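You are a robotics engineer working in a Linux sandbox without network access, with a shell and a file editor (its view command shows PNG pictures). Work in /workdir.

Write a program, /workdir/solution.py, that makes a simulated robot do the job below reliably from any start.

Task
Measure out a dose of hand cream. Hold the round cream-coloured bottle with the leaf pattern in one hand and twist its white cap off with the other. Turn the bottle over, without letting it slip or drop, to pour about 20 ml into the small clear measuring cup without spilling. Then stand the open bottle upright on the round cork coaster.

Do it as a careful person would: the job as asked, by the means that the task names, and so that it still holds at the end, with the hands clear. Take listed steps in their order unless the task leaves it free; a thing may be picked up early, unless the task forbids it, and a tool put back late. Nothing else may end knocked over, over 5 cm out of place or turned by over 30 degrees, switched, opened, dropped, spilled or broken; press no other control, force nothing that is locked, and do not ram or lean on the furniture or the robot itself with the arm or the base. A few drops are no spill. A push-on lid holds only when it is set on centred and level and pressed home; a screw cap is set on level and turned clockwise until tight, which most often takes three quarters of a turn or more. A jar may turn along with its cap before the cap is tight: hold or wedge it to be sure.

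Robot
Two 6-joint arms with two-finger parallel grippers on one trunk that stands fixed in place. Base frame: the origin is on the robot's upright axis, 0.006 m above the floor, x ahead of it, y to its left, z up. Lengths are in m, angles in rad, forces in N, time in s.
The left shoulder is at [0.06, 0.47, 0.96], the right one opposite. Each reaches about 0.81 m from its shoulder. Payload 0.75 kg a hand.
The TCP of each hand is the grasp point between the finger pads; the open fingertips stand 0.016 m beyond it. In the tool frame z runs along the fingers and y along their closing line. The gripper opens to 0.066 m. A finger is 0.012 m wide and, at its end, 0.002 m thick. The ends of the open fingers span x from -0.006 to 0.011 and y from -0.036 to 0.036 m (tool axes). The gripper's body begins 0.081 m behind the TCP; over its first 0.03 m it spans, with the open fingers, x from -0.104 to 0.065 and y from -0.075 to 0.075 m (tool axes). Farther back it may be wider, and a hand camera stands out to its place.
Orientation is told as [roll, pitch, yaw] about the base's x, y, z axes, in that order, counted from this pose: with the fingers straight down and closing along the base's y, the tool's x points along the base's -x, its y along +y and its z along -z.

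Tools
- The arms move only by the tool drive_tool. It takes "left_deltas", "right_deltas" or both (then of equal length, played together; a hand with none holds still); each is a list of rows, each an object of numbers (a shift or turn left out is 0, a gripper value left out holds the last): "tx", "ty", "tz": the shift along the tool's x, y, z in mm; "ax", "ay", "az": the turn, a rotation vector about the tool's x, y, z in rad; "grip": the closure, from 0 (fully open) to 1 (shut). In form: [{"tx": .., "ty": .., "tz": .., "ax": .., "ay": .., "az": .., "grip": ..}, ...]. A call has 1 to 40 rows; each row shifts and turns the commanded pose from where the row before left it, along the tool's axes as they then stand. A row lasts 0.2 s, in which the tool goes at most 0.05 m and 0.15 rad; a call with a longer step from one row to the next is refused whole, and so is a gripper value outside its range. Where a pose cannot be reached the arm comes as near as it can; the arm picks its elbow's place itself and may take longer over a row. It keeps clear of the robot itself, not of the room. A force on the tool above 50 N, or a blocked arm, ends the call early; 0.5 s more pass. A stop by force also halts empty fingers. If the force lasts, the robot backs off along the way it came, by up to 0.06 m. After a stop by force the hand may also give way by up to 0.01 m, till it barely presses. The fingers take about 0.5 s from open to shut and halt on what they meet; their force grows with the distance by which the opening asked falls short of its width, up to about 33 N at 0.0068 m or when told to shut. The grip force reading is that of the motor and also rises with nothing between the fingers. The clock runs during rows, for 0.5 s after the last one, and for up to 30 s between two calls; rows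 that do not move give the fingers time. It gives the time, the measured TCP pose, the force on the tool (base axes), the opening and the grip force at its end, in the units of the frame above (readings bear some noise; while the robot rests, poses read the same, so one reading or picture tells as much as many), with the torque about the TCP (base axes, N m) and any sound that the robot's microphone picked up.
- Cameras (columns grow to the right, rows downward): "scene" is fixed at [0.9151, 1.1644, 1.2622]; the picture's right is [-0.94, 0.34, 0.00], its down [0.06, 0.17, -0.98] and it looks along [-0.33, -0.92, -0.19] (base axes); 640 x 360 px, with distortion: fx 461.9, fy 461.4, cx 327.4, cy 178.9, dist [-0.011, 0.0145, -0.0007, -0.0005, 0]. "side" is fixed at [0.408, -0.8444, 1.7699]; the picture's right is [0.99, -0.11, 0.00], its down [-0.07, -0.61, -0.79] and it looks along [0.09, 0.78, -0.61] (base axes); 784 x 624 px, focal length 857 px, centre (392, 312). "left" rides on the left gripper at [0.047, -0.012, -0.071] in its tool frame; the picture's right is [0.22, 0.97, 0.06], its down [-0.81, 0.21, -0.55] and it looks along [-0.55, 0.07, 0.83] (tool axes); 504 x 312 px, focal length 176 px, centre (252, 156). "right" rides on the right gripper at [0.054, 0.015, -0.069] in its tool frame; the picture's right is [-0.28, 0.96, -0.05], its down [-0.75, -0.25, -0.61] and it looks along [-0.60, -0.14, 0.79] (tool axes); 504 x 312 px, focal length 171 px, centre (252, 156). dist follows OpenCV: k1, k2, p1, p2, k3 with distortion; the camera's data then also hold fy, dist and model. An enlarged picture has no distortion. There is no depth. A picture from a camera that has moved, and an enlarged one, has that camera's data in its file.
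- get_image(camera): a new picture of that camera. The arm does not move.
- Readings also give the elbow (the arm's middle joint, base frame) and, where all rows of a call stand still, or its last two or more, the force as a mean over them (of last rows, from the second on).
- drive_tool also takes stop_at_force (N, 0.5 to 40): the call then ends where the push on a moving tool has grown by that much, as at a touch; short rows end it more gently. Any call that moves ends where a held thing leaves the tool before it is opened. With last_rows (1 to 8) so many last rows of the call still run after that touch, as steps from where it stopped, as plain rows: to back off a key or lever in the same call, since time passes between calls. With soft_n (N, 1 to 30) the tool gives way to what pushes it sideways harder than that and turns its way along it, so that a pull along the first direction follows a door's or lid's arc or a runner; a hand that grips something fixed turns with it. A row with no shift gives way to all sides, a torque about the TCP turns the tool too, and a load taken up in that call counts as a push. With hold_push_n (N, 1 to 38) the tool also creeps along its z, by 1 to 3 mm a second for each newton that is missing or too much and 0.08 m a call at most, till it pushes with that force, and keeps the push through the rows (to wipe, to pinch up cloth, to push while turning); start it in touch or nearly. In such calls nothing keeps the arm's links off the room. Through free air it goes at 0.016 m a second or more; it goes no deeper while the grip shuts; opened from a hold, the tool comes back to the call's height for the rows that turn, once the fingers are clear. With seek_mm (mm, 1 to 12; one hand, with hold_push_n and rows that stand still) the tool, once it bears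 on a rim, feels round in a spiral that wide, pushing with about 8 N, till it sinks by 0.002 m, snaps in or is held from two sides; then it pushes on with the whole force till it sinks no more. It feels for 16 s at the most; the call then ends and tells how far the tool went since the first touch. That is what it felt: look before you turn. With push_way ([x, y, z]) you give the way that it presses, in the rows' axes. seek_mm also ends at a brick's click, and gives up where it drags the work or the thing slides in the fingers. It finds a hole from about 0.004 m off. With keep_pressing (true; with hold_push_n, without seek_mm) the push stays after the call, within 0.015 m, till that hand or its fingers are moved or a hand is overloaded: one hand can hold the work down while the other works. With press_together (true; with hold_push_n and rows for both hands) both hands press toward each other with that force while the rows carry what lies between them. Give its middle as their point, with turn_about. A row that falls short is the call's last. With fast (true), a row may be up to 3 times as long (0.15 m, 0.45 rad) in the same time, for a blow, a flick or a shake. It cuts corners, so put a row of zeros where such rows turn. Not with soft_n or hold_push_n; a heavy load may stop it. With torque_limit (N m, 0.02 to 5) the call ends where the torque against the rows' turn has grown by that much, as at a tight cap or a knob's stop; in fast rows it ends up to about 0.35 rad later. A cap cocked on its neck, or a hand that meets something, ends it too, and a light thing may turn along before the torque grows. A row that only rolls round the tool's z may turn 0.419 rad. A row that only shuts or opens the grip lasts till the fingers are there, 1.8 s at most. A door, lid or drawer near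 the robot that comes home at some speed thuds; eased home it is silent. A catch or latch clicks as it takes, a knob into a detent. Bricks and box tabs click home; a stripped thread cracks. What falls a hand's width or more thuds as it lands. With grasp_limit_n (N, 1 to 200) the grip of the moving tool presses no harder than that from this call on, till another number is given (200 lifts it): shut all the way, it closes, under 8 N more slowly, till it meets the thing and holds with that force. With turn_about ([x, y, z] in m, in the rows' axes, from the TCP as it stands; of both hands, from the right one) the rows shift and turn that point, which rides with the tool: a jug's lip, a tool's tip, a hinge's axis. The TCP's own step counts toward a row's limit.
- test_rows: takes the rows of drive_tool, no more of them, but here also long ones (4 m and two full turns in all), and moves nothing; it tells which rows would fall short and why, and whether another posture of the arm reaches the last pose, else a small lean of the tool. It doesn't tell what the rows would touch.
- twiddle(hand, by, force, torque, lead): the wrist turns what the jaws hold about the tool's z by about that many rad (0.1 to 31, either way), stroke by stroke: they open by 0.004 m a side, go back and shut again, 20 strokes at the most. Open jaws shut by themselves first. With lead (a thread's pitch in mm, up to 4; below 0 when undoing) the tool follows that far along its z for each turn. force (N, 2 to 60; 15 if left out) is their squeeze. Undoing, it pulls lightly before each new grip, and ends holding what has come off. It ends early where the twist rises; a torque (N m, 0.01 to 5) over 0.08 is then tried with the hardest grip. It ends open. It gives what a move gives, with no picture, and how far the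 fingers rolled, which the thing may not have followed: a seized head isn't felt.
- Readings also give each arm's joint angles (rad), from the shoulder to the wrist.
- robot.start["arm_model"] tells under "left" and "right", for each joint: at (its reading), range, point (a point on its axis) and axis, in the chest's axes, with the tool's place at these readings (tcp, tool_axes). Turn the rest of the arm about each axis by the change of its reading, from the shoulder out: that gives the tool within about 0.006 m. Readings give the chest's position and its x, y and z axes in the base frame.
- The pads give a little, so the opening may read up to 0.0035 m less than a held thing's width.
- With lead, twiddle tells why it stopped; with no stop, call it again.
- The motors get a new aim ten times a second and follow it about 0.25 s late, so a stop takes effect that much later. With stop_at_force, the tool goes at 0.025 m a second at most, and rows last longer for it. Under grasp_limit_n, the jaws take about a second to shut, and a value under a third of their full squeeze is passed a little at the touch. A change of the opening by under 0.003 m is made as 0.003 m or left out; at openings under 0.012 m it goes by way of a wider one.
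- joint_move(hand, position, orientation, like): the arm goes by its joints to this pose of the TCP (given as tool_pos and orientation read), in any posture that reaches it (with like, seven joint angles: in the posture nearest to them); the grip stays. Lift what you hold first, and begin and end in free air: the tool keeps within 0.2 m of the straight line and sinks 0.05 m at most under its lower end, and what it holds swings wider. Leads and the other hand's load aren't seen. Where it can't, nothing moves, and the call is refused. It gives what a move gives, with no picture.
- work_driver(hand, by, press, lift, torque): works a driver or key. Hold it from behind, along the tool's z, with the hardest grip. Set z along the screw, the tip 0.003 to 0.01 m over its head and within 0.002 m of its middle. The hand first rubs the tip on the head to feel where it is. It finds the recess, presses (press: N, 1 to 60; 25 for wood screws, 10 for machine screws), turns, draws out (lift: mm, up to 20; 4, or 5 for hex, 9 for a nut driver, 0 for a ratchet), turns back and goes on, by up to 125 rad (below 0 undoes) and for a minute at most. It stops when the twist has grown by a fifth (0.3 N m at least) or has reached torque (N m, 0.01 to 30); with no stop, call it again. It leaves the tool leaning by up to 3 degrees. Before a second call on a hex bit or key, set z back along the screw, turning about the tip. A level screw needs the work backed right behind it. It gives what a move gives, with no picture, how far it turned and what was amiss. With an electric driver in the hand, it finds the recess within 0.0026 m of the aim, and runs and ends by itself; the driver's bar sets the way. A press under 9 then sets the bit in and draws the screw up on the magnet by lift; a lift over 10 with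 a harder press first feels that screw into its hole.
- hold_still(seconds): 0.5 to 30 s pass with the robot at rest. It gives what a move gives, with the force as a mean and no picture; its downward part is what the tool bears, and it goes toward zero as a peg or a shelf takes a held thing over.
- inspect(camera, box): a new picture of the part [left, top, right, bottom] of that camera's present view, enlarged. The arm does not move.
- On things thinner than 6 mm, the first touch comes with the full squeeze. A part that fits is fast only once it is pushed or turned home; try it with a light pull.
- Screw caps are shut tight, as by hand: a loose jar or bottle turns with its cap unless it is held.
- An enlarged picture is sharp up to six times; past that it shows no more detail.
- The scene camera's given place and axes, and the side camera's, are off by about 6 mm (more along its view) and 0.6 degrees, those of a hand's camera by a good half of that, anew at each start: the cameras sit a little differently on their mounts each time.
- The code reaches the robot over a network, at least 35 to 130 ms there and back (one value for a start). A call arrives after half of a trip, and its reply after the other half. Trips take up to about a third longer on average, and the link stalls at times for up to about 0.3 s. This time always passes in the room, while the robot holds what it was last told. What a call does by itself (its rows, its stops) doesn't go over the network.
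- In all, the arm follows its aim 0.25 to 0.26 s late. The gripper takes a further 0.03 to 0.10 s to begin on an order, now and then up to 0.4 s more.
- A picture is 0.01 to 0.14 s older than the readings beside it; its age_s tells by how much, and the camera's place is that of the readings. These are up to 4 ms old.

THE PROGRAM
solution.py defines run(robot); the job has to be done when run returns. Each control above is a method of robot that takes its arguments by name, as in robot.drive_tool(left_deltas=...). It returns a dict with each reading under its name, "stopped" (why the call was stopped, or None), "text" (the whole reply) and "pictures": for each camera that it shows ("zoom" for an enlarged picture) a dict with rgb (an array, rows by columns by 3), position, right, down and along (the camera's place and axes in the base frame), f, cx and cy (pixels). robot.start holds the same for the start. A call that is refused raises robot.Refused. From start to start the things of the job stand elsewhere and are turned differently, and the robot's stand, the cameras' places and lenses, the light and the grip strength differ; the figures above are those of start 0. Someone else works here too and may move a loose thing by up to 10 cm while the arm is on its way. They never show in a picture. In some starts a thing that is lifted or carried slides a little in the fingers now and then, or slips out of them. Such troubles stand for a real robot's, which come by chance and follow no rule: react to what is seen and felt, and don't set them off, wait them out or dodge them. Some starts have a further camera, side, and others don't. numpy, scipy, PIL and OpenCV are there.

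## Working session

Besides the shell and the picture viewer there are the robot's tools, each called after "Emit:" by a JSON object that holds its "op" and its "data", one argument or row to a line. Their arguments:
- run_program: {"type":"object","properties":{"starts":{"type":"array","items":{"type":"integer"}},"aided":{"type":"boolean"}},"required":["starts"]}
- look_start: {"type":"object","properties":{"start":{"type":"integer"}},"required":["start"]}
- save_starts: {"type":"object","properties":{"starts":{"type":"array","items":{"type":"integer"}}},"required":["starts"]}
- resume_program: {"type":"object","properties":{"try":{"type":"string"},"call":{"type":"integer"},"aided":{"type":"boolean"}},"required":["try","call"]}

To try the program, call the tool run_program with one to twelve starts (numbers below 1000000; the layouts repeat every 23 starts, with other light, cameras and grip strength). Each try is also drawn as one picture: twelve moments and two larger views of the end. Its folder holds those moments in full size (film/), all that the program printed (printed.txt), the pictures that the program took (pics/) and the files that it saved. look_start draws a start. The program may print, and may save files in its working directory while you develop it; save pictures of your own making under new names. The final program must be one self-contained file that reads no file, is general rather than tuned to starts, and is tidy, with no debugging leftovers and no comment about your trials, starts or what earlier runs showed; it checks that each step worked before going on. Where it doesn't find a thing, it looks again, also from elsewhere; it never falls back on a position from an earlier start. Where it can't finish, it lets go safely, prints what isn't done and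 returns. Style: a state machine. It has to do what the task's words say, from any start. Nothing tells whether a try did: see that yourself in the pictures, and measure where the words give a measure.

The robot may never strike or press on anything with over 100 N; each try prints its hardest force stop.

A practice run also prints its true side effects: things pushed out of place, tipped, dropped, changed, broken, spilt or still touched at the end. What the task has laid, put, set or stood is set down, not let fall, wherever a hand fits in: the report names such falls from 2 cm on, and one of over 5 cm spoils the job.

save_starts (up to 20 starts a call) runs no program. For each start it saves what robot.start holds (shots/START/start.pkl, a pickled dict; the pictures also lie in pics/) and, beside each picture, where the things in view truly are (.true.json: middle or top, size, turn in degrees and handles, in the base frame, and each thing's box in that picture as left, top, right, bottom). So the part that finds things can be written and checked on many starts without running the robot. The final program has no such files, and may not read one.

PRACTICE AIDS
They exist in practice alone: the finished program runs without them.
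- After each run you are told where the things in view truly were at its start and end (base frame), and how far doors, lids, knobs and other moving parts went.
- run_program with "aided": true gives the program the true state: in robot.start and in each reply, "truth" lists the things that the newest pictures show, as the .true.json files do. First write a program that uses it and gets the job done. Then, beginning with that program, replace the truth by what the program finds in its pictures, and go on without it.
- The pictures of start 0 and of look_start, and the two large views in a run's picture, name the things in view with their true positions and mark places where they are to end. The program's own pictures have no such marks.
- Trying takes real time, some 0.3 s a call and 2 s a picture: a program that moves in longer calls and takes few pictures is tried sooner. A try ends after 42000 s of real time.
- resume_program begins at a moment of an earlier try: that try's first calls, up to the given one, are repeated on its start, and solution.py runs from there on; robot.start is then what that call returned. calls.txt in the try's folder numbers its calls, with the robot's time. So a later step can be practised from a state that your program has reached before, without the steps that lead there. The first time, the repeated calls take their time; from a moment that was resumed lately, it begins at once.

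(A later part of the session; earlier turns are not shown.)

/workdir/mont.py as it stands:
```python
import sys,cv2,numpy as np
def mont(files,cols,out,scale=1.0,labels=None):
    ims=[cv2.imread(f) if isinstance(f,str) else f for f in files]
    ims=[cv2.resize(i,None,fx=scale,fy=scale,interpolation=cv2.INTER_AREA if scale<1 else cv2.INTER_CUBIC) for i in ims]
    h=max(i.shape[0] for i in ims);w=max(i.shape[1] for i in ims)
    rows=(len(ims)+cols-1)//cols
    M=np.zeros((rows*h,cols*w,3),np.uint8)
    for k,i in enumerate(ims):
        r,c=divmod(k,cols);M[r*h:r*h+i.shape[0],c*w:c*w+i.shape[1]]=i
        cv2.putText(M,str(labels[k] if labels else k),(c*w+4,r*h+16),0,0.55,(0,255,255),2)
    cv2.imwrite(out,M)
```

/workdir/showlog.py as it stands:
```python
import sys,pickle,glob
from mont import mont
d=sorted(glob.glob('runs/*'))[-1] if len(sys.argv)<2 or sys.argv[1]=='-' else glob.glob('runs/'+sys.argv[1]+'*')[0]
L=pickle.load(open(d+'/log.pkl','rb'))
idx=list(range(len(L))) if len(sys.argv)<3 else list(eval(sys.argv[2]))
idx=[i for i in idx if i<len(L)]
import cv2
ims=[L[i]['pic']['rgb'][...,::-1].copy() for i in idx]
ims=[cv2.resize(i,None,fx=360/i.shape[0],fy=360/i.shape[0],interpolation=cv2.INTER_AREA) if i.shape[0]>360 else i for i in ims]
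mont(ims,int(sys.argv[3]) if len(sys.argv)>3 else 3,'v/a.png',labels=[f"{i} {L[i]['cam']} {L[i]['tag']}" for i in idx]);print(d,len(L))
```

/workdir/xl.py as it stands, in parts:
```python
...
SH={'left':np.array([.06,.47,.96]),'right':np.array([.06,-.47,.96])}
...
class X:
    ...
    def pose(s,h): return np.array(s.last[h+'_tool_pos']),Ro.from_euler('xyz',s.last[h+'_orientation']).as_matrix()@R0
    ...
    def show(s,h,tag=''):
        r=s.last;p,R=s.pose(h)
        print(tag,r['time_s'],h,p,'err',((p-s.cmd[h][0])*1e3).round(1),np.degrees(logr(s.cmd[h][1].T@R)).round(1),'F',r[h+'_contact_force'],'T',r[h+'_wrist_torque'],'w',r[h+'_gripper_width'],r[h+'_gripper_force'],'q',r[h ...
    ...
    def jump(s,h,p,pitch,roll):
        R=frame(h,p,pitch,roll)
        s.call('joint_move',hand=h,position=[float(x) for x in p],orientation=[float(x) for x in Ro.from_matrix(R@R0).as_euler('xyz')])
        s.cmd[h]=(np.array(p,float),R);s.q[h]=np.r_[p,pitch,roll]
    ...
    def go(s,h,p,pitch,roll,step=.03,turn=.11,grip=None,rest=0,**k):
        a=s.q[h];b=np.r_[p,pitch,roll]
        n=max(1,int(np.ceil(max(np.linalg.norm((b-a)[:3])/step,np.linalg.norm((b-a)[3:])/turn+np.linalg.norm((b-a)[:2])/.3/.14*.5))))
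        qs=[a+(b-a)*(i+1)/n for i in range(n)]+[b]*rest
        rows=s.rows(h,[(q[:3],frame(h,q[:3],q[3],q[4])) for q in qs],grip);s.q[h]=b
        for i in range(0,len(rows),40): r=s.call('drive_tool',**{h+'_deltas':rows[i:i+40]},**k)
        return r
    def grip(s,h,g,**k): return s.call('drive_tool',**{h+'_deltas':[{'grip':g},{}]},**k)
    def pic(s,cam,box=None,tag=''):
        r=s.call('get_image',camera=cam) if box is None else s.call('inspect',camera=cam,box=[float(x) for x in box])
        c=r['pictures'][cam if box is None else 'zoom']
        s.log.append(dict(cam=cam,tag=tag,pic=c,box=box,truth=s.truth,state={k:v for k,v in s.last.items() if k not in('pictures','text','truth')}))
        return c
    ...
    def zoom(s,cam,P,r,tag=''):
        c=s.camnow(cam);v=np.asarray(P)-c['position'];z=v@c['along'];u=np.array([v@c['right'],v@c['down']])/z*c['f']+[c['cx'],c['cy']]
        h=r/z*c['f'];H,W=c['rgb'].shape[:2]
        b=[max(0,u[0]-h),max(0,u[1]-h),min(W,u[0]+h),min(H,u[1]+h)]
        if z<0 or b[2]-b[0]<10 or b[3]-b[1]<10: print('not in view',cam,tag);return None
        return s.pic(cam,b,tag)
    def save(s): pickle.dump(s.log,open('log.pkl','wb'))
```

View /workdir/v/a.png

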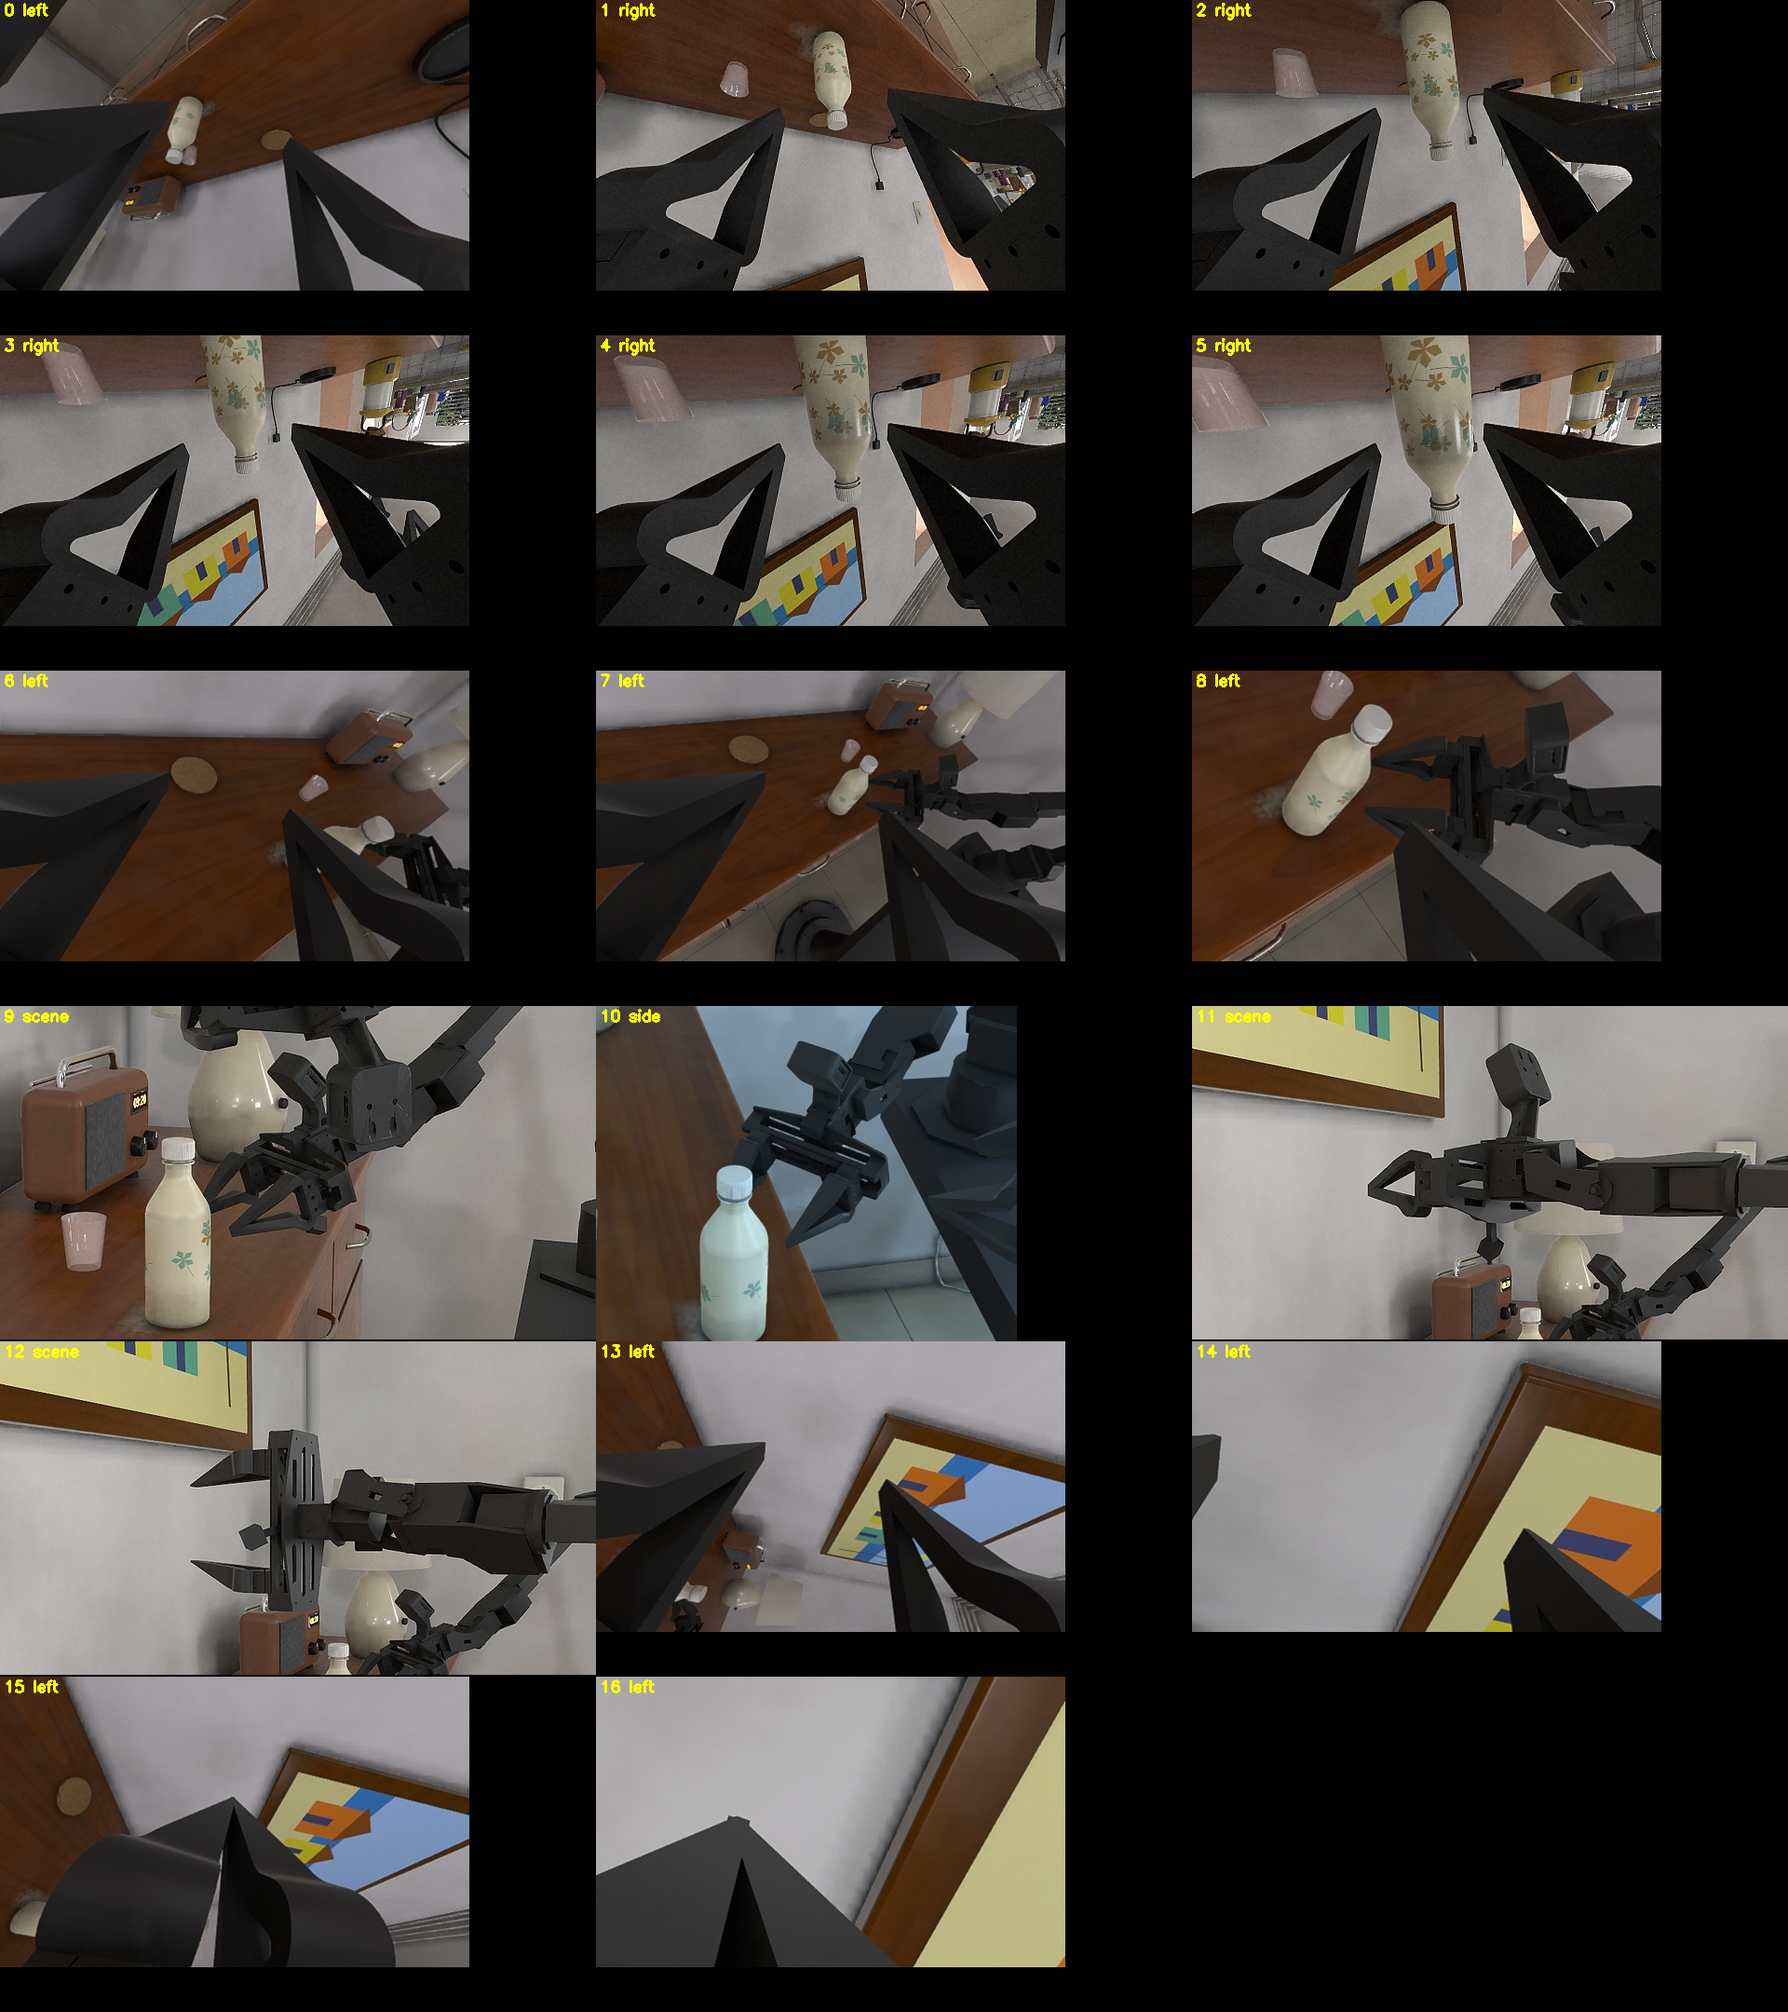

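```bash
cd /workdir; cat > t5.py <<'E'
import pickle,json,numpy as np,cv2
from mont import mont
def load(f):
    c={k:np.array(v) for k,v in json.load(open(f+'.json')).items()};c['rgb']=cv2.imread(f+'.png')[...,::-1];return c
def flat(c,B,w,h,s=6000):
    d=B-c['position'];e=np.array([d[1],-d[0],0]);e/=np.linalg.norm(e)
    U,V=np.meshgrid(np.arange(-w,w,1/s),np.arange(h,-.03,-1/s))
    P=B+U[...,None]*e+V[...,None]*[0,0,1]-c['position']
    u=(P@c['right'])/(P@c['along'])*c['f']+c['cx'];v=(P@c['down'])/(P@c['along'])*c['f']+c['cy']
    im=cv2.remap(c['rgb'][...,::-1].copy(),u.astype('f4'),v.astype('f4'),cv2.INTER_CUBIC)
    for z in np.arange(0,h,.01): cv2.line(im,(0,int((h-z)*s)),(30,int((h-z)*s)),(0,255,0));cv2.putText(im,'%d'%round(z*1e3),(30,int((h-z)*s)),0,.4,(0,255,0))
    for x in np.arange(-w,w,.01): cv2.line(im,(int((x+w)*s),0),(int((x+w)*s),20),(0,255,0))
    print(np.degrees(np.arctan2(d[2],np.hypot(*d[:2]))))
    return im
L=pickle.load(open('runs/005_start1/log.pkl','rb'))
a=load('runs/003_start0/pics/003_zoom')
mont([flat(a,np.array([.597,-.02,.874]),.05,.2),flat(L[9]['pic'],np.array([.473,-.033,.878]),.05,.2),flat(a,np.array([.708,-.122,.874]),.05,.2)],3,'v/a.png')
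E
python3 t5.py
```

```text
-17.564826433205926
-18.639850966343932
-16.590692570412376
```

View /workdir/v/a.png

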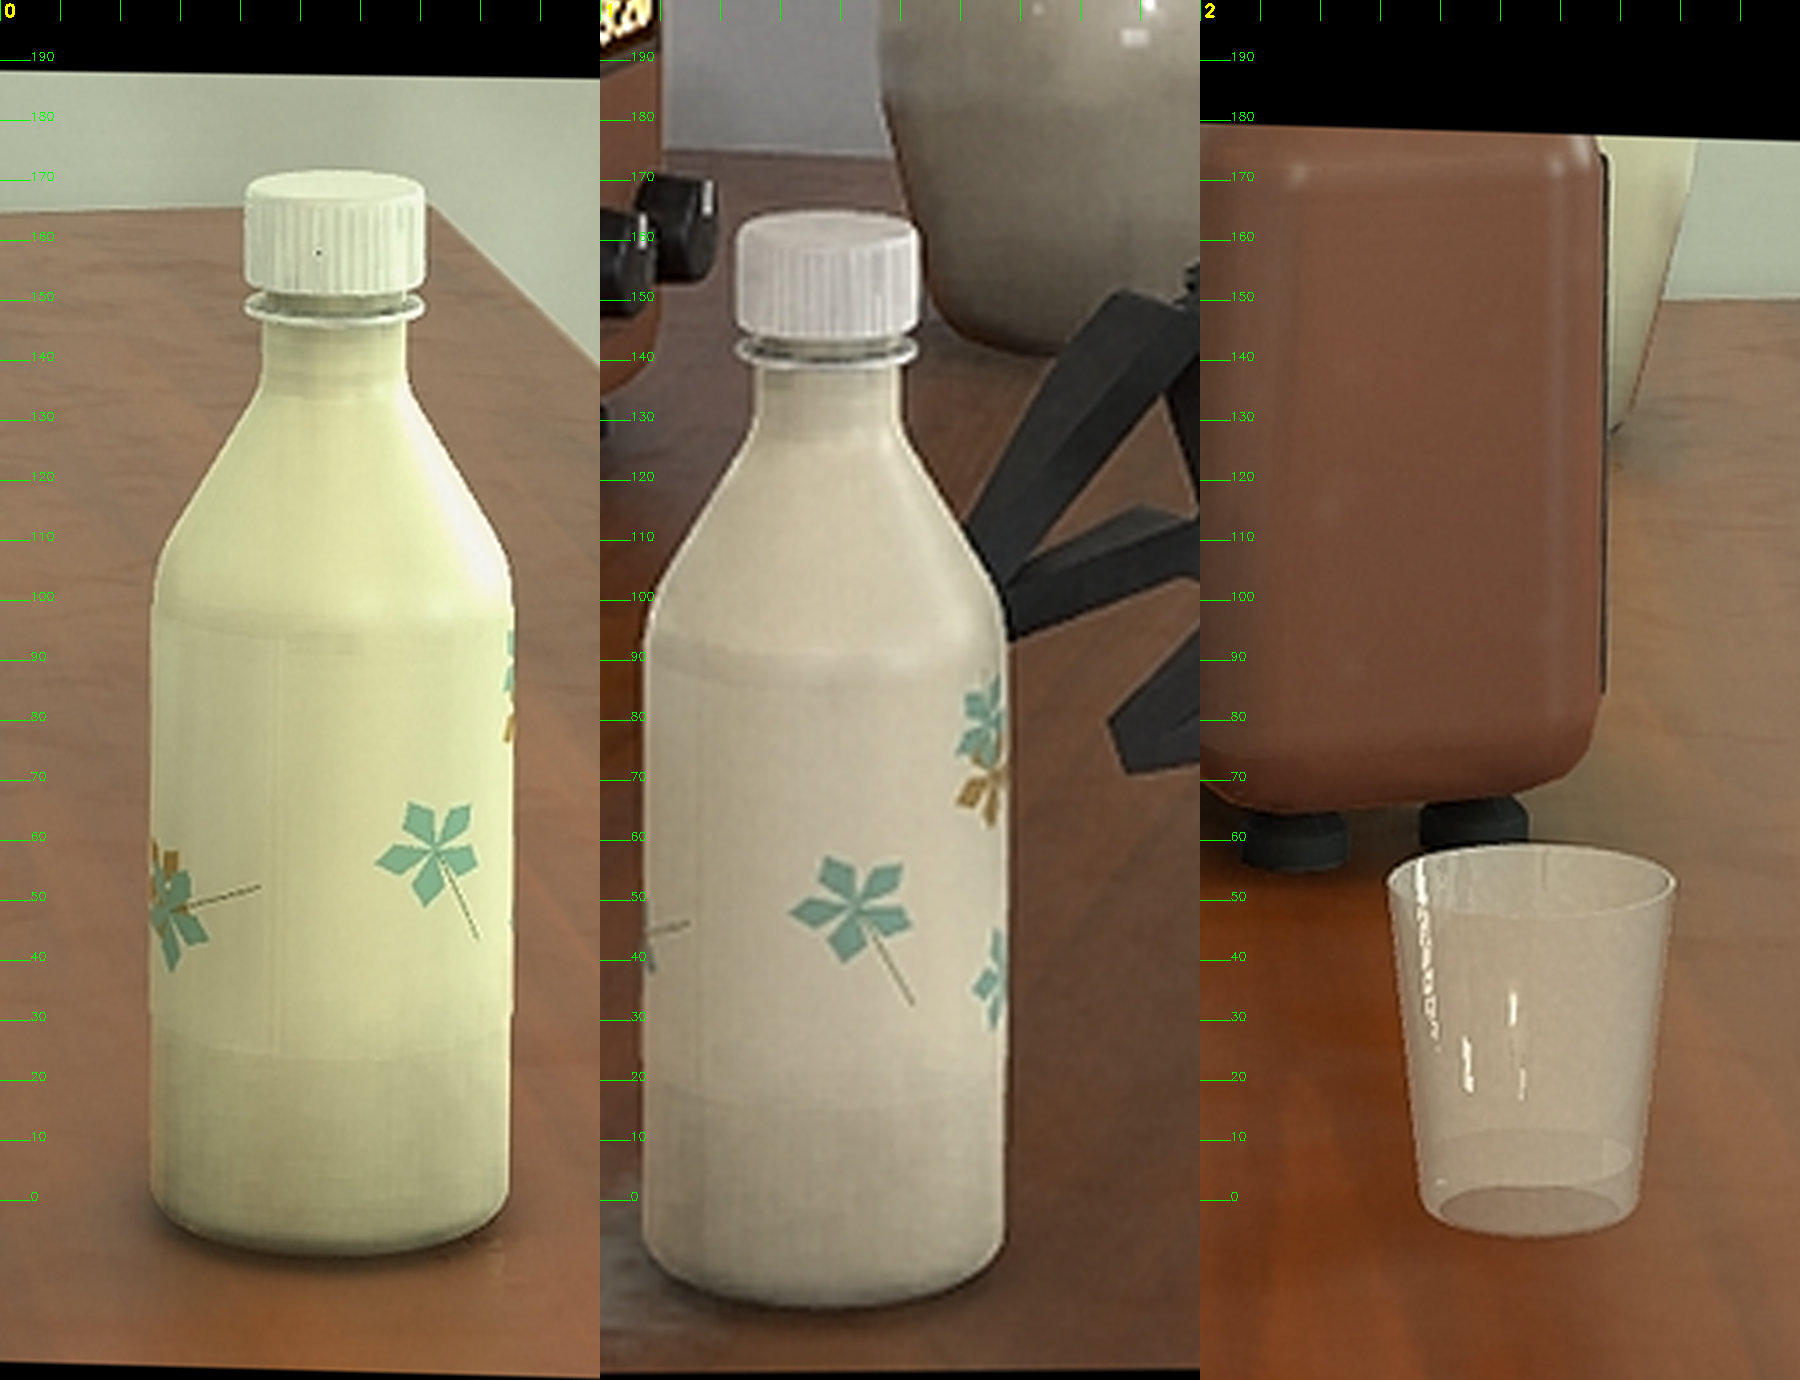

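```bash
cd /workdir; cat > vis.py <<'E'
import numpy as np, cv2
from scipy.spatial.transform import Rotation
UP=np.array([0.,0,1])
def unit(v): return v/np.linalg.norm(v,axis=-1,keepdims=True)
def rot(v): return Rotation.from_rotvec(v).as_matrix()
def across(axis):
    a=unit(np.cross(axis,np.eye(3)[np.argmin(np.abs(axis))]));return np.array([a,np.cross(axis,a)])
class Shape:
    def __init__(self,profile_mm,step=.003):
        self.profile=np.array(profile_mm,float)/1e3;self.step=step
        self.radius=self.profile[:,0].max();self.height=self.profile[-1,1]
    def outline(self,eye,foot,axis):
        """points and outward normals of the silhouette"""
        v=eye-foot;c=v@axis;e1=v-c*axis;d=np.linalg.norm(e1)+1e-9;e1=e1/d;e2=np.cross(axis,e1)
        pr=np.vstack([[0,self.profile[0,1]],self.profile,[0,self.height]])
        seg=np.diff(pr,axis=0);ln=np.linalg.norm(seg,axis=1);nr,nh=seg[:,1]/ln,-seg[:,0]/ln
        cos=(nr*pr[:-1,0]+nh*(pr[:-1,1]-c))/(nr*d+1e-12);th=np.arccos(np.clip(cos,-1,1))
        path=np.column_stack([np.repeat(self.profile,2,0),np.repeat(th,2)[1:-1]])
        a,b=path[:-1],path[1:]
        ln=np.hypot(np.linalg.norm((b-a)[:,:2],axis=1),(b-a)[:,2]*a[:,0])
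        ln[1::2]*=np.abs(cos[1:-1])<1
        cum=np.r_[0,np.cumsum(ln)];n=max(4,int(cum[-1]/self.step));s=(np.arange(n)+.5)/n*cum[-1]
        i=np.searchsorted(cum,s)-1
        r,h,t=(a[i]+(b-a)[i]*((s-cum[i])/ln[i])[:,None]).T
        r,h,t=np.r_[r,r[::-1]],np.r_[h,h[::-1]],np.r_[t,-t[::-1]]
        out=np.outer(np.cos(t),e1)+np.outer(np.sin(t),e2)
        pts=foot+out*r[:,None]+np.outer(h,axis)
        nrm=unit(np.cross(np.cross(axis,out),pts-eye))
        mid=foot+np.outer(np.clip(h,self.profile[0,1]+.002,self.height-.002),axis)
        nrm*=np.sign(np.sum(nrm*(pts-mid),1))[:,None]
        ray=unit(pts-eye)
        probe=(pts+.0007*nrm-foot)[:,None]+ray[:,None]*(np.sinh(np.linspace(-3.7,3.7,41))*.008)[:,None]
        ph=probe@axis;prad=np.sqrt(np.maximum(np.sum(probe**2,-1)-ph**2,0))
        free=~(prad<np.interp(ph,self.profile[:,1],self.profile[:,0],left=0,right=0)).any(1)
        return pts[free],nrm[free]
BODY=[(26,0),(29,1.5),(29.8,5),(30,104),(29.5,109),(27.5,115),(13,138),(12,142),(12,152),(15,152.5),(15,154)]
CAPPED=Shape(BODY+[(15,170.5),(13.5,172)])
OPEN=Shape(BODY+[(12,154.5),(12,168)])
CAP=Shape([(15,0),(15,14.5),(13.5,16)],.0015)
CUP=Shape([(16,0),(18.3,2),(24,55)],.002)
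COASTER=Shape([(47,0),(47,5)])
class View:
    def __init__(self,pic):
        self.eye=np.array(pic['position']);R=np.column_stack([pic['right'],pic['down'],pic['along']])
        self.R=Rotation.from_matrix(R).as_matrix()
        self.f=float(pic['f']);self.c=np.array([pic['cx'],pic['cy']],float)-.5
        self.rgb=np.ascontiguousarray(pic['rgb']);self.size=np.array(self.rgb.shape[1::-1])
        lab=cv2.cvtColor(self.rgb.astype('f4')/255,cv2.COLOR_RGB2Lab)
        self.lab=cv2.GaussianBlur(lab,(0,0),.8)*np.float32([1,1.5,1.5])
        self.mask=None
    def project(self,P):
        v=(P-self.eye)@self.R;return v[...,:2]/np.maximum(v[...,2:],1e-3)*self.f+self.c
    def ray(self,u):
        u=(np.asarray(u)-self.c)/self.f;return unit(np.concatenate([u,np.ones_like(u[...,:1])],-1)@self.R.T)
    def sample(self,img,u):
        u=np.asarray(u,'f4');o=cv2.remap(img,u.reshape(-1,u.shape[-2],2),None,cv2.INTER_LINEAR,borderMode=cv2.BORDER_REPLICATE)
        return o.reshape(u.shape[:-1]+img.shape[2:])
    def inside(self,u,m=3): return ((u>=m)&(u<=self.size-1-m)).all(-1)
    def contour(self,shape,foot,axis):
        P,N=shape.outline(self.eye,foot,axis)
        return P,self.project(P),unit((N@self.R)[:,:2])
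def edges(view,u,n,reach,sigma):
    k=np.arange(-reach-2,reach+3.);t=n@[[0,1],[-1,0]]
    line=u[:,None]+k[:,None]*n[:,None]
    prof=np.mean([view.sample(view.lab,line+s*t[:,None]) for s in(-1.5,0,1.5)],0)
    g=np.linalg.norm(prof[:,2:]-prof[:,:-2],axis=-1);k=k[2:-2]
    peak=(g[:,1:-1]>=g[:,2:])&(g[:,1:-1]>g[:,:-2])&(g[:,1:-1]>2)
    sc=peak*g[:,1:-1]/(g[:,1:-1]+8)*np.exp(-.5*(k/sigma)**2)
    j=sc.argmax(1);i=np.arange(len(u));a,b,c=g[i,j],g[i,j+1],g[i,j+2]
    off=k[j]+.5*(a-c)/np.minimum(a-2*b+c,-1e-6)*(sc[i,j]>0)
    return off,(sc[i,j]>0)*b/(b+4)
def slide(view,shape,foot,axis,reach,turns=(0,),scales=(1,)):
    """coarse search: returns pose turned about the eye"""
    mid=foot+axis*shape.height/2;dist=np.linalg.norm(mid-view.eye)
    P,u,n=view.contour(shape,foot,axis)
    z=min(1,70/np.ptp(u,axis=0).max()*(1.6 if shape.height>.1 else .7))
    lab=cv2.GaussianBlur(cv2.resize(view.lab,None,fx=z,fy=z,interpolation=cv2.INTER_AREA),(0,0),.9)
    gx=cv2.Sobel(lab,-1,1,0)/4;gy=cv2.Sobel(lab,-1,0,1)/4
    xx,yy,xy=(gx*gx).sum(-1),(gy*gy).sum(-1),(gx*gy).sum(-1)
    A,B=(xx-yy)/(xx+yy+16),2*xy/(xx+yy+16)
    w=int(reach*z)+1;pad=w+150
    A=np.pad(A,pad);B=np.pad(B,pad);best=(-1,)
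    for t in turns:
        for s in scales:
            a=rot(unit(mid-view.eye)*t)@axis;f=view.eye+(mid-view.eye)*s-a*shape.height/2
            P,u,n=view.contour(shape,f,a);q=np.round((u+.5)*z-.5).astype(int)+pad
            S=np.zeros((2*w+1,2*w+1),'f4');m=0
            for (x,y),(nx,ny) in zip(q,n):
                if w<=x<A.shape[1]-w and w<=y<A.shape[0]-w:
                    S+=A[y-w:y+w+1,x-w:x+w+1]*np.float32(nx*nx-ny*ny)+B[y-w:y+w+1,x-w:x+w+1]*np.float32(2*nx*ny)
            S/=len(q);y,x=np.unravel_index(S.argmax(),S.shape)
            if S[y,x]>best[0]: best=(S[y,x],f,a,np.array([x-w,y-w])/z)
    sc,f,a,d=best;mid=f+a*shape.height/2
    return f+view.R[:,:2]@d*((mid-view.eye)@view.R[:,2])/view.f,a,sc
def fit(view,shape,foot,axis,tilt=.1,shift=.03,start=.004):
    f0,a0=foot,axis
    px=view.f/max((foot+axis*shape.height/2-view.eye)@view.R[:,2],.04)
    for sig in np.geomspace(max(start*px,3),max(.0005*px,1.2),7):
        P,u,n=view.contour(shape,foot,axis);total=len(P);ok=view.inside(u)
        if view.mask is not None: ok&=view.sample(view.mask,u)<.5
        P,u,n=P[ok],u[ok],n[ok]
        if len(P)<8: return None
        off,w=edges(view,u,n,int(2*sig)+1,sig)
        T=across(axis);v=(P-view.eye)@view.R
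        G=np.column_stack([n,-np.sum(n*v[:,:2],1)/v[:,2]])*(view.f/v[:,2:])@view.R.T
        J=np.column_stack([G,np.cross(P-foot,G)@T.T])
        W0=np.diag([shift**-2]*3+[tilt**-2]*2);r0=np.r_[f0-foot,T@np.cross(axis,a0)]
        x=np.zeros(5)
        for _ in range(4):
            e=off-J@x;ww=w/(1+(e/(.6*sig))**2)**2/sig**2
            H=J.T@(J*ww[:,None]);x=np.linalg.solve(H+W0,J.T@(ww*off)+W0@r0)
        foot=foot+x[:3];axis=rot(x[3:]@T)@axis
    good=(w>0)&(np.abs(e)<sig)
    return dict(foot=foot,axis=axis,share=good.mean(),seen=good.sum()/total,rms=np.sqrt(np.mean(e[good]**2)) if good.any() else 9,u=u+n*off[:,None],good=good,P=P,n=n,H=H,e=e/np.linalg.norm(G,axis=1))
def draw(view,res,shape=None):
    im=view.rgb[...,::-1].copy()
    for r in res if isinstance(res,list) else [res]:
        if r:
            for u,g in zip(view.project(r['P']),r['good']): cv2.circle(im,tuple(np.round(u*8).astype(int)),8,(0,255,0) if g else (0,0,255),-1,cv2.LINE_AA,3)
    return im
E
cat > t6.py <<'E'
import pickle,time
from vis import *
from xl import *
from mont import mont
L=pickle.load(open('runs/005_start1/log.pkl','rb'))
B=np.array([.473,-.033,.878]);ims=[]
for i in range(11):
    v=View(L[i]['pic']);t=time.time()
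    f,a,sc=slide(v,CAPPED,B,UP,v.f*.16 if L[i]['cam'] in SH else v.f*.03,(-.1,-.05,0,.05,.1),(.92,1,1.08))
    r=fit(v,CAPPED,f,a)
    d0=np.linalg.norm(B+UP*.085-v.eye);d1=np.linalg.norm(r['foot']+r['axis']*.085-v.eye)
    print(i,L[i]['cam'],'%.2f'%sc,((r['foot']+r['axis']*.085-B-UP*.085)*1e3).round(1),np.degrees(r['axis'][:2]).round(1),'%.2f %.2f rms %.2f t %.2f'%(r['share'],r['seen'],r['rms'],time.time()-t),round(d0,3),round(d1,3))
    ims.append(draw(v,r))
mont([i[:360,:640] for i in ims],3,'v/a.png')
E
python3 t6.py
```

```text
0 left 0.87 [-14.6  -3.   21.8] [0.2 4.8] 0.99 0.99 rms 0.30 t 0.07 0.437 0.419
1 right 0.90 [ 2.8 -2.4 -6.2] [-0.3 -0.3] 0.98 0.98 rms 0.28 t 0.06 0.284 0.289
2 right 0.61 [ 2.8  7.4 -7.5] [-0.  -1.2] 0.94 0.88 rms 0.50 t 0.05 0.2 0.209
3 right 0.49 [ 1.5  7.5 -6.4] [ 0.2 -1.2] 0.97 0.68 rms 0.46 t 0.05 0.194 0.201
4 right 0.54 [ 1.7 10.4 -6.5] [ 1.7 -0.2] 0.89 0.66 rms 0.44 t 0.04 0.16 0.168
5 right 0.52 [ 1.4 10.4 -6.5] [ 0.8 -1.2] 0.85 0.63 rms 0.46 t 0.04 0.132 0.14
6 left 0.38 [ 5.3  8.9 28.9] [0.5 6.1] 0.53 0.53 rms 0.42 t 0.06 0.348 0.324
7 left 0.86 [-7.8  4.6 30.6] [0.7 6.1] 1.00 1.00 rms 0.24 t 0.06 0.432 0.406
8 left 0.79 [-6.3  4.1 29.8] [0.6 6.2] 0.92 0.92 rms 0.37 t 0.08 0.432 0.407
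9 scene 0.86 [ 8.2 13.2 -7. ] [-2.1  5.5] 0.93 0.93 rms 0.49 t 0.05 1.171 1.163
10 side 0.84 [1.9 8.3 8.4] [-0.3 -3.6] 0.92 0.79 rms 0.35 t 0.05 0.875 0.863
```

View /workdir/v/a.png

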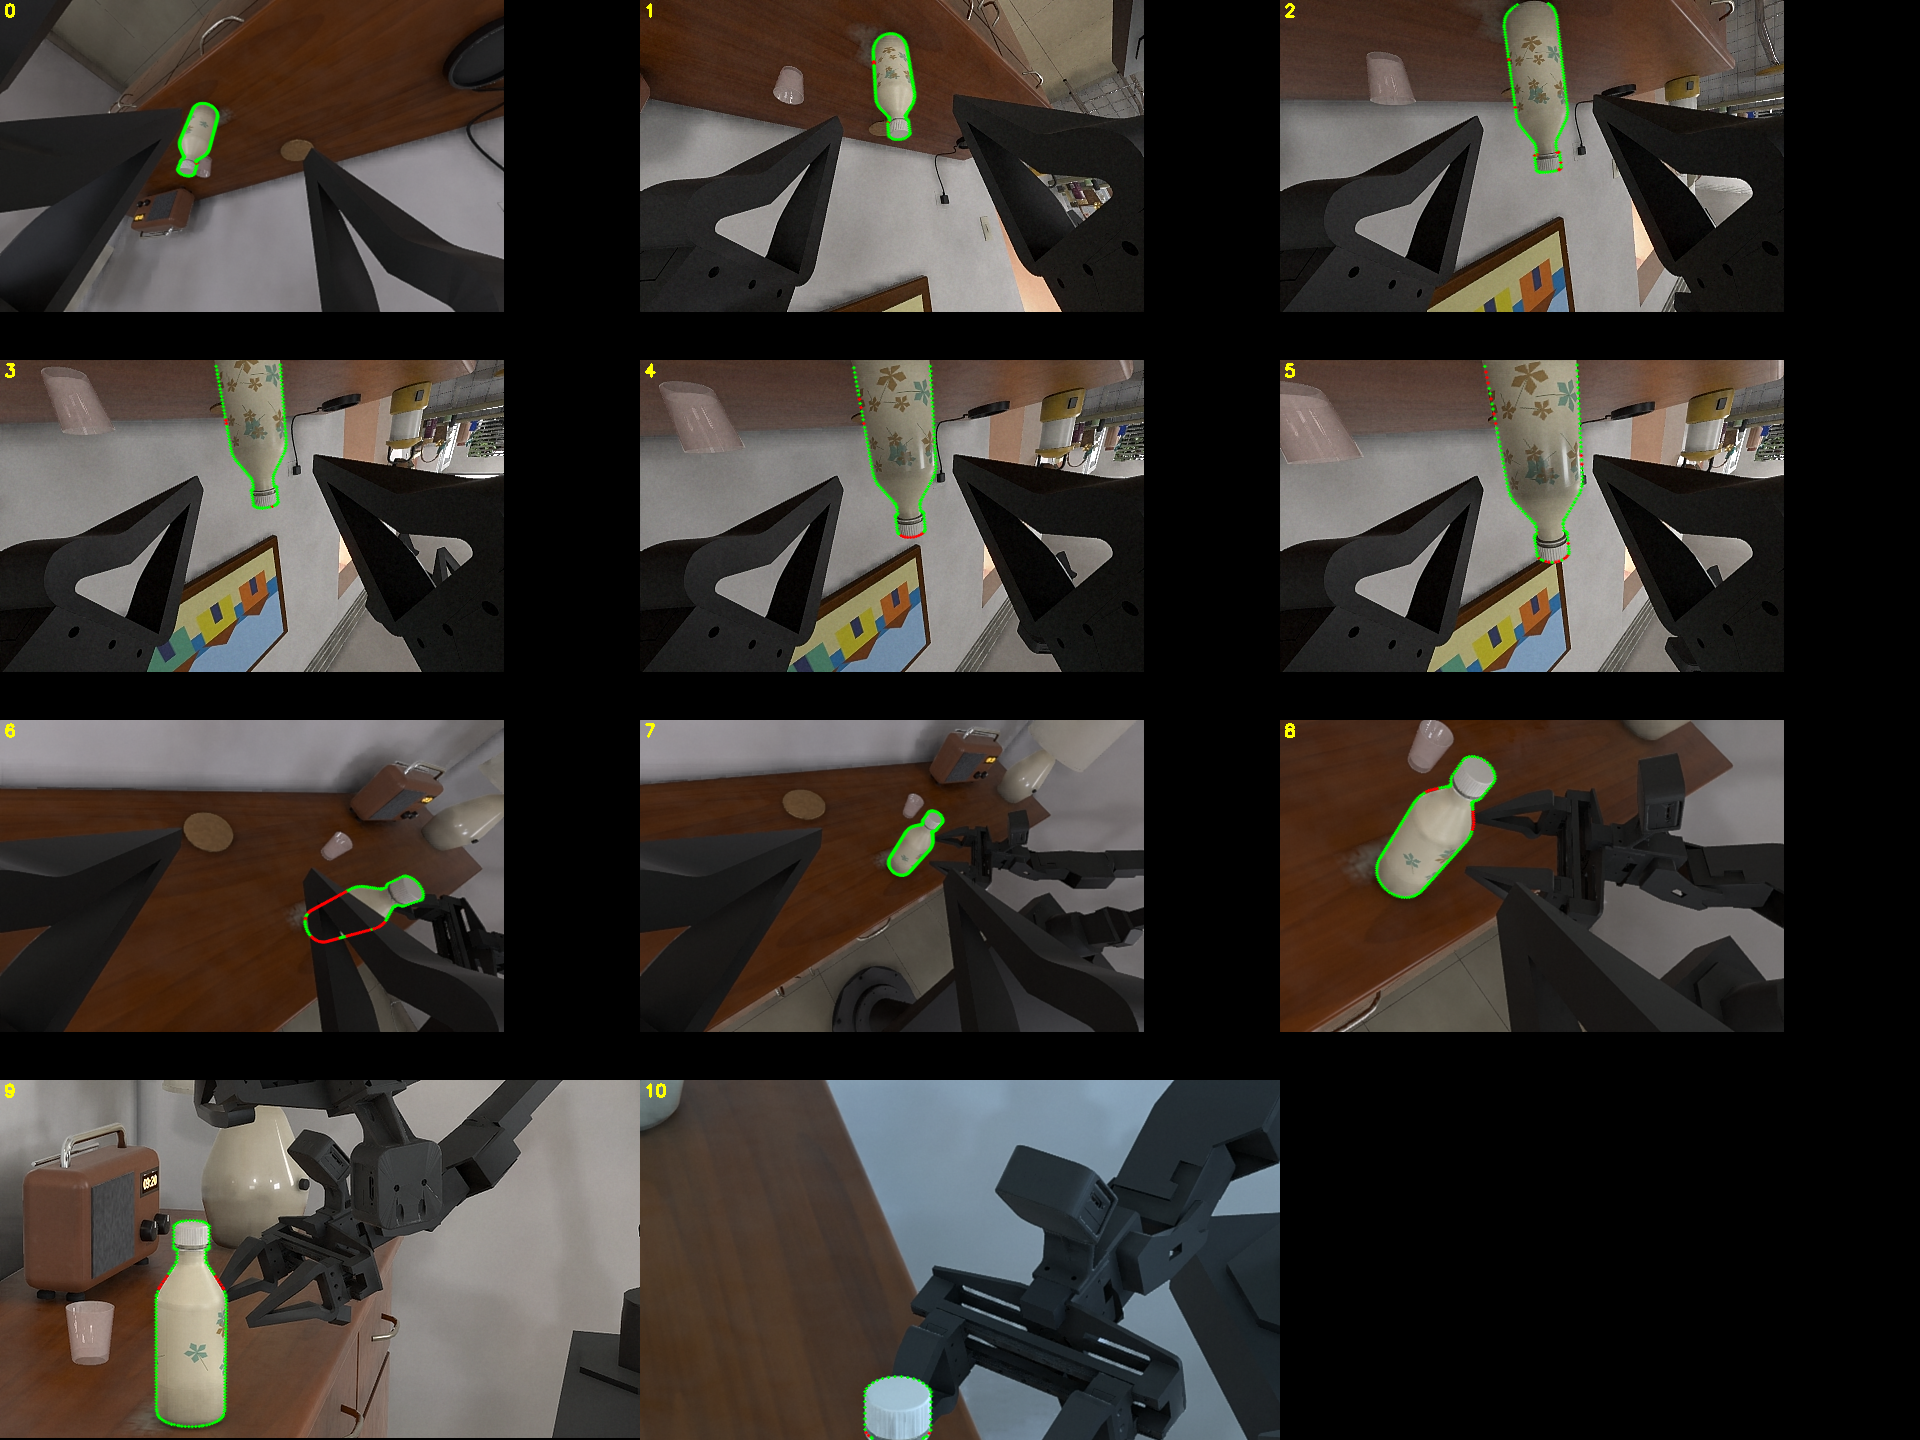

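```bash
cd /workdir; cat > solution.py <<'E'
import sys; sys.path.insert(0,'/workdir')
from xl import *
def run(robot):
    x=X(robot);T={t['name']:t for t in robot.start['truth']}
    things={'bottle':(T['hand cream bottle']['centre'],.1),'cup':(T['measuring cup']['centre'],.04),'coaster':(T['cork coaster']['centre'],.05)}
    B=np.array(things['bottle'][0])
    for h,s in(('left',1),('right',-1)): x.jump(h,[.3,s*.4,1.25],rad(50),0)
    for h,s in(('left',1),('right',-1)):
        x.go(h,[.4,s*.3,1.25],rad(0),0);x.pic(h,None,'wall')
        p,R=x.pose(h)
        for y in(-1,1): x.zoom(h,p+R@[.003,y*.034,.008],.016,'tip')
        for g in (.5,1):
            x.grip(h,g);w=x.last[h+'_gripper_width'];x.pic(h,None,'wall')
            for y in(-1,1)[:1 if g==1 else 2]: x.zoom(h,p+R@[.003,y*w/2,.008],.016,'tip')
        x.grip(h,0)
        d=B-SH[h];t0=np.arctan2(d[1],d[0]);D=np.hypot(*d[:2])
        for dt,r,z,pitch,roll in[(0,.3,1.3,60,0),(0,.45,1.3,80,0),(0,D-.1,1.13,75,0),(0,D-.14,1.05,50,0),(0,D-.14,1.0,35,0),(0,D-.25,1.0,25,0),(.25,.4,1.15,40,60),(-.25,.4,1.15,40,-60),(0,.4,1.15,10,170),(0,.45,1.25,30,-170),(0,D,1.25,35,-170),(0,D+.05,1.25,35,-100),(0,.35,1.4,60,0)]:
            p=np.r_[SH[h][:2]+r*np.array([np.cos(t0+dt),np.sin(t0+dt)]),z]
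            x.go(h,p,rad(pitch),rad(roll),rest=2);x.show(h)
            for n,(P,rr) in things.items(): x.zoom(h,P,rr+.1*np.linalg.norm(P-p),n)
        x.go(h,[.3,s*.4,1.25],rad(50),0)
    for c in('scene','side'):
        for n,(P,rr) in things.items(): x.zoom(c,P,rr+.02,n)
    x.save()
E
```

```text
(no output)
```

Emit:
{"op": "run_program", "data": {
  "starts": [1,12,22,14],
  "aided": true
}}

```text
start 1: the simulator could not run this start; take another

start 12: the simulator could not run this start; take another

start 22: the simulator could not run this start; take another

start 14: the simulator could not run this start; take another
```

```bash
cd /workdir; ls runs; python3 showlog.py - "[i for i in range(len(L)) if L[i]['tag'] in('tip','wall')]" 4
```

```text
003_start0
005_start1
006_start1
006_start12
006_start14
006_start22Traceback (most recent call last):
  File "/workdir/showlog.py", line 4, in <module>
    L=pickle.load(open(d+'/log.pkl','rb'))
                  ~~~~^^^^^^^^^^^^^^^^^^^
FileNotFoundError: [Errno 2] No such file or directory: 'runs/006_start22/log.pkl'
```

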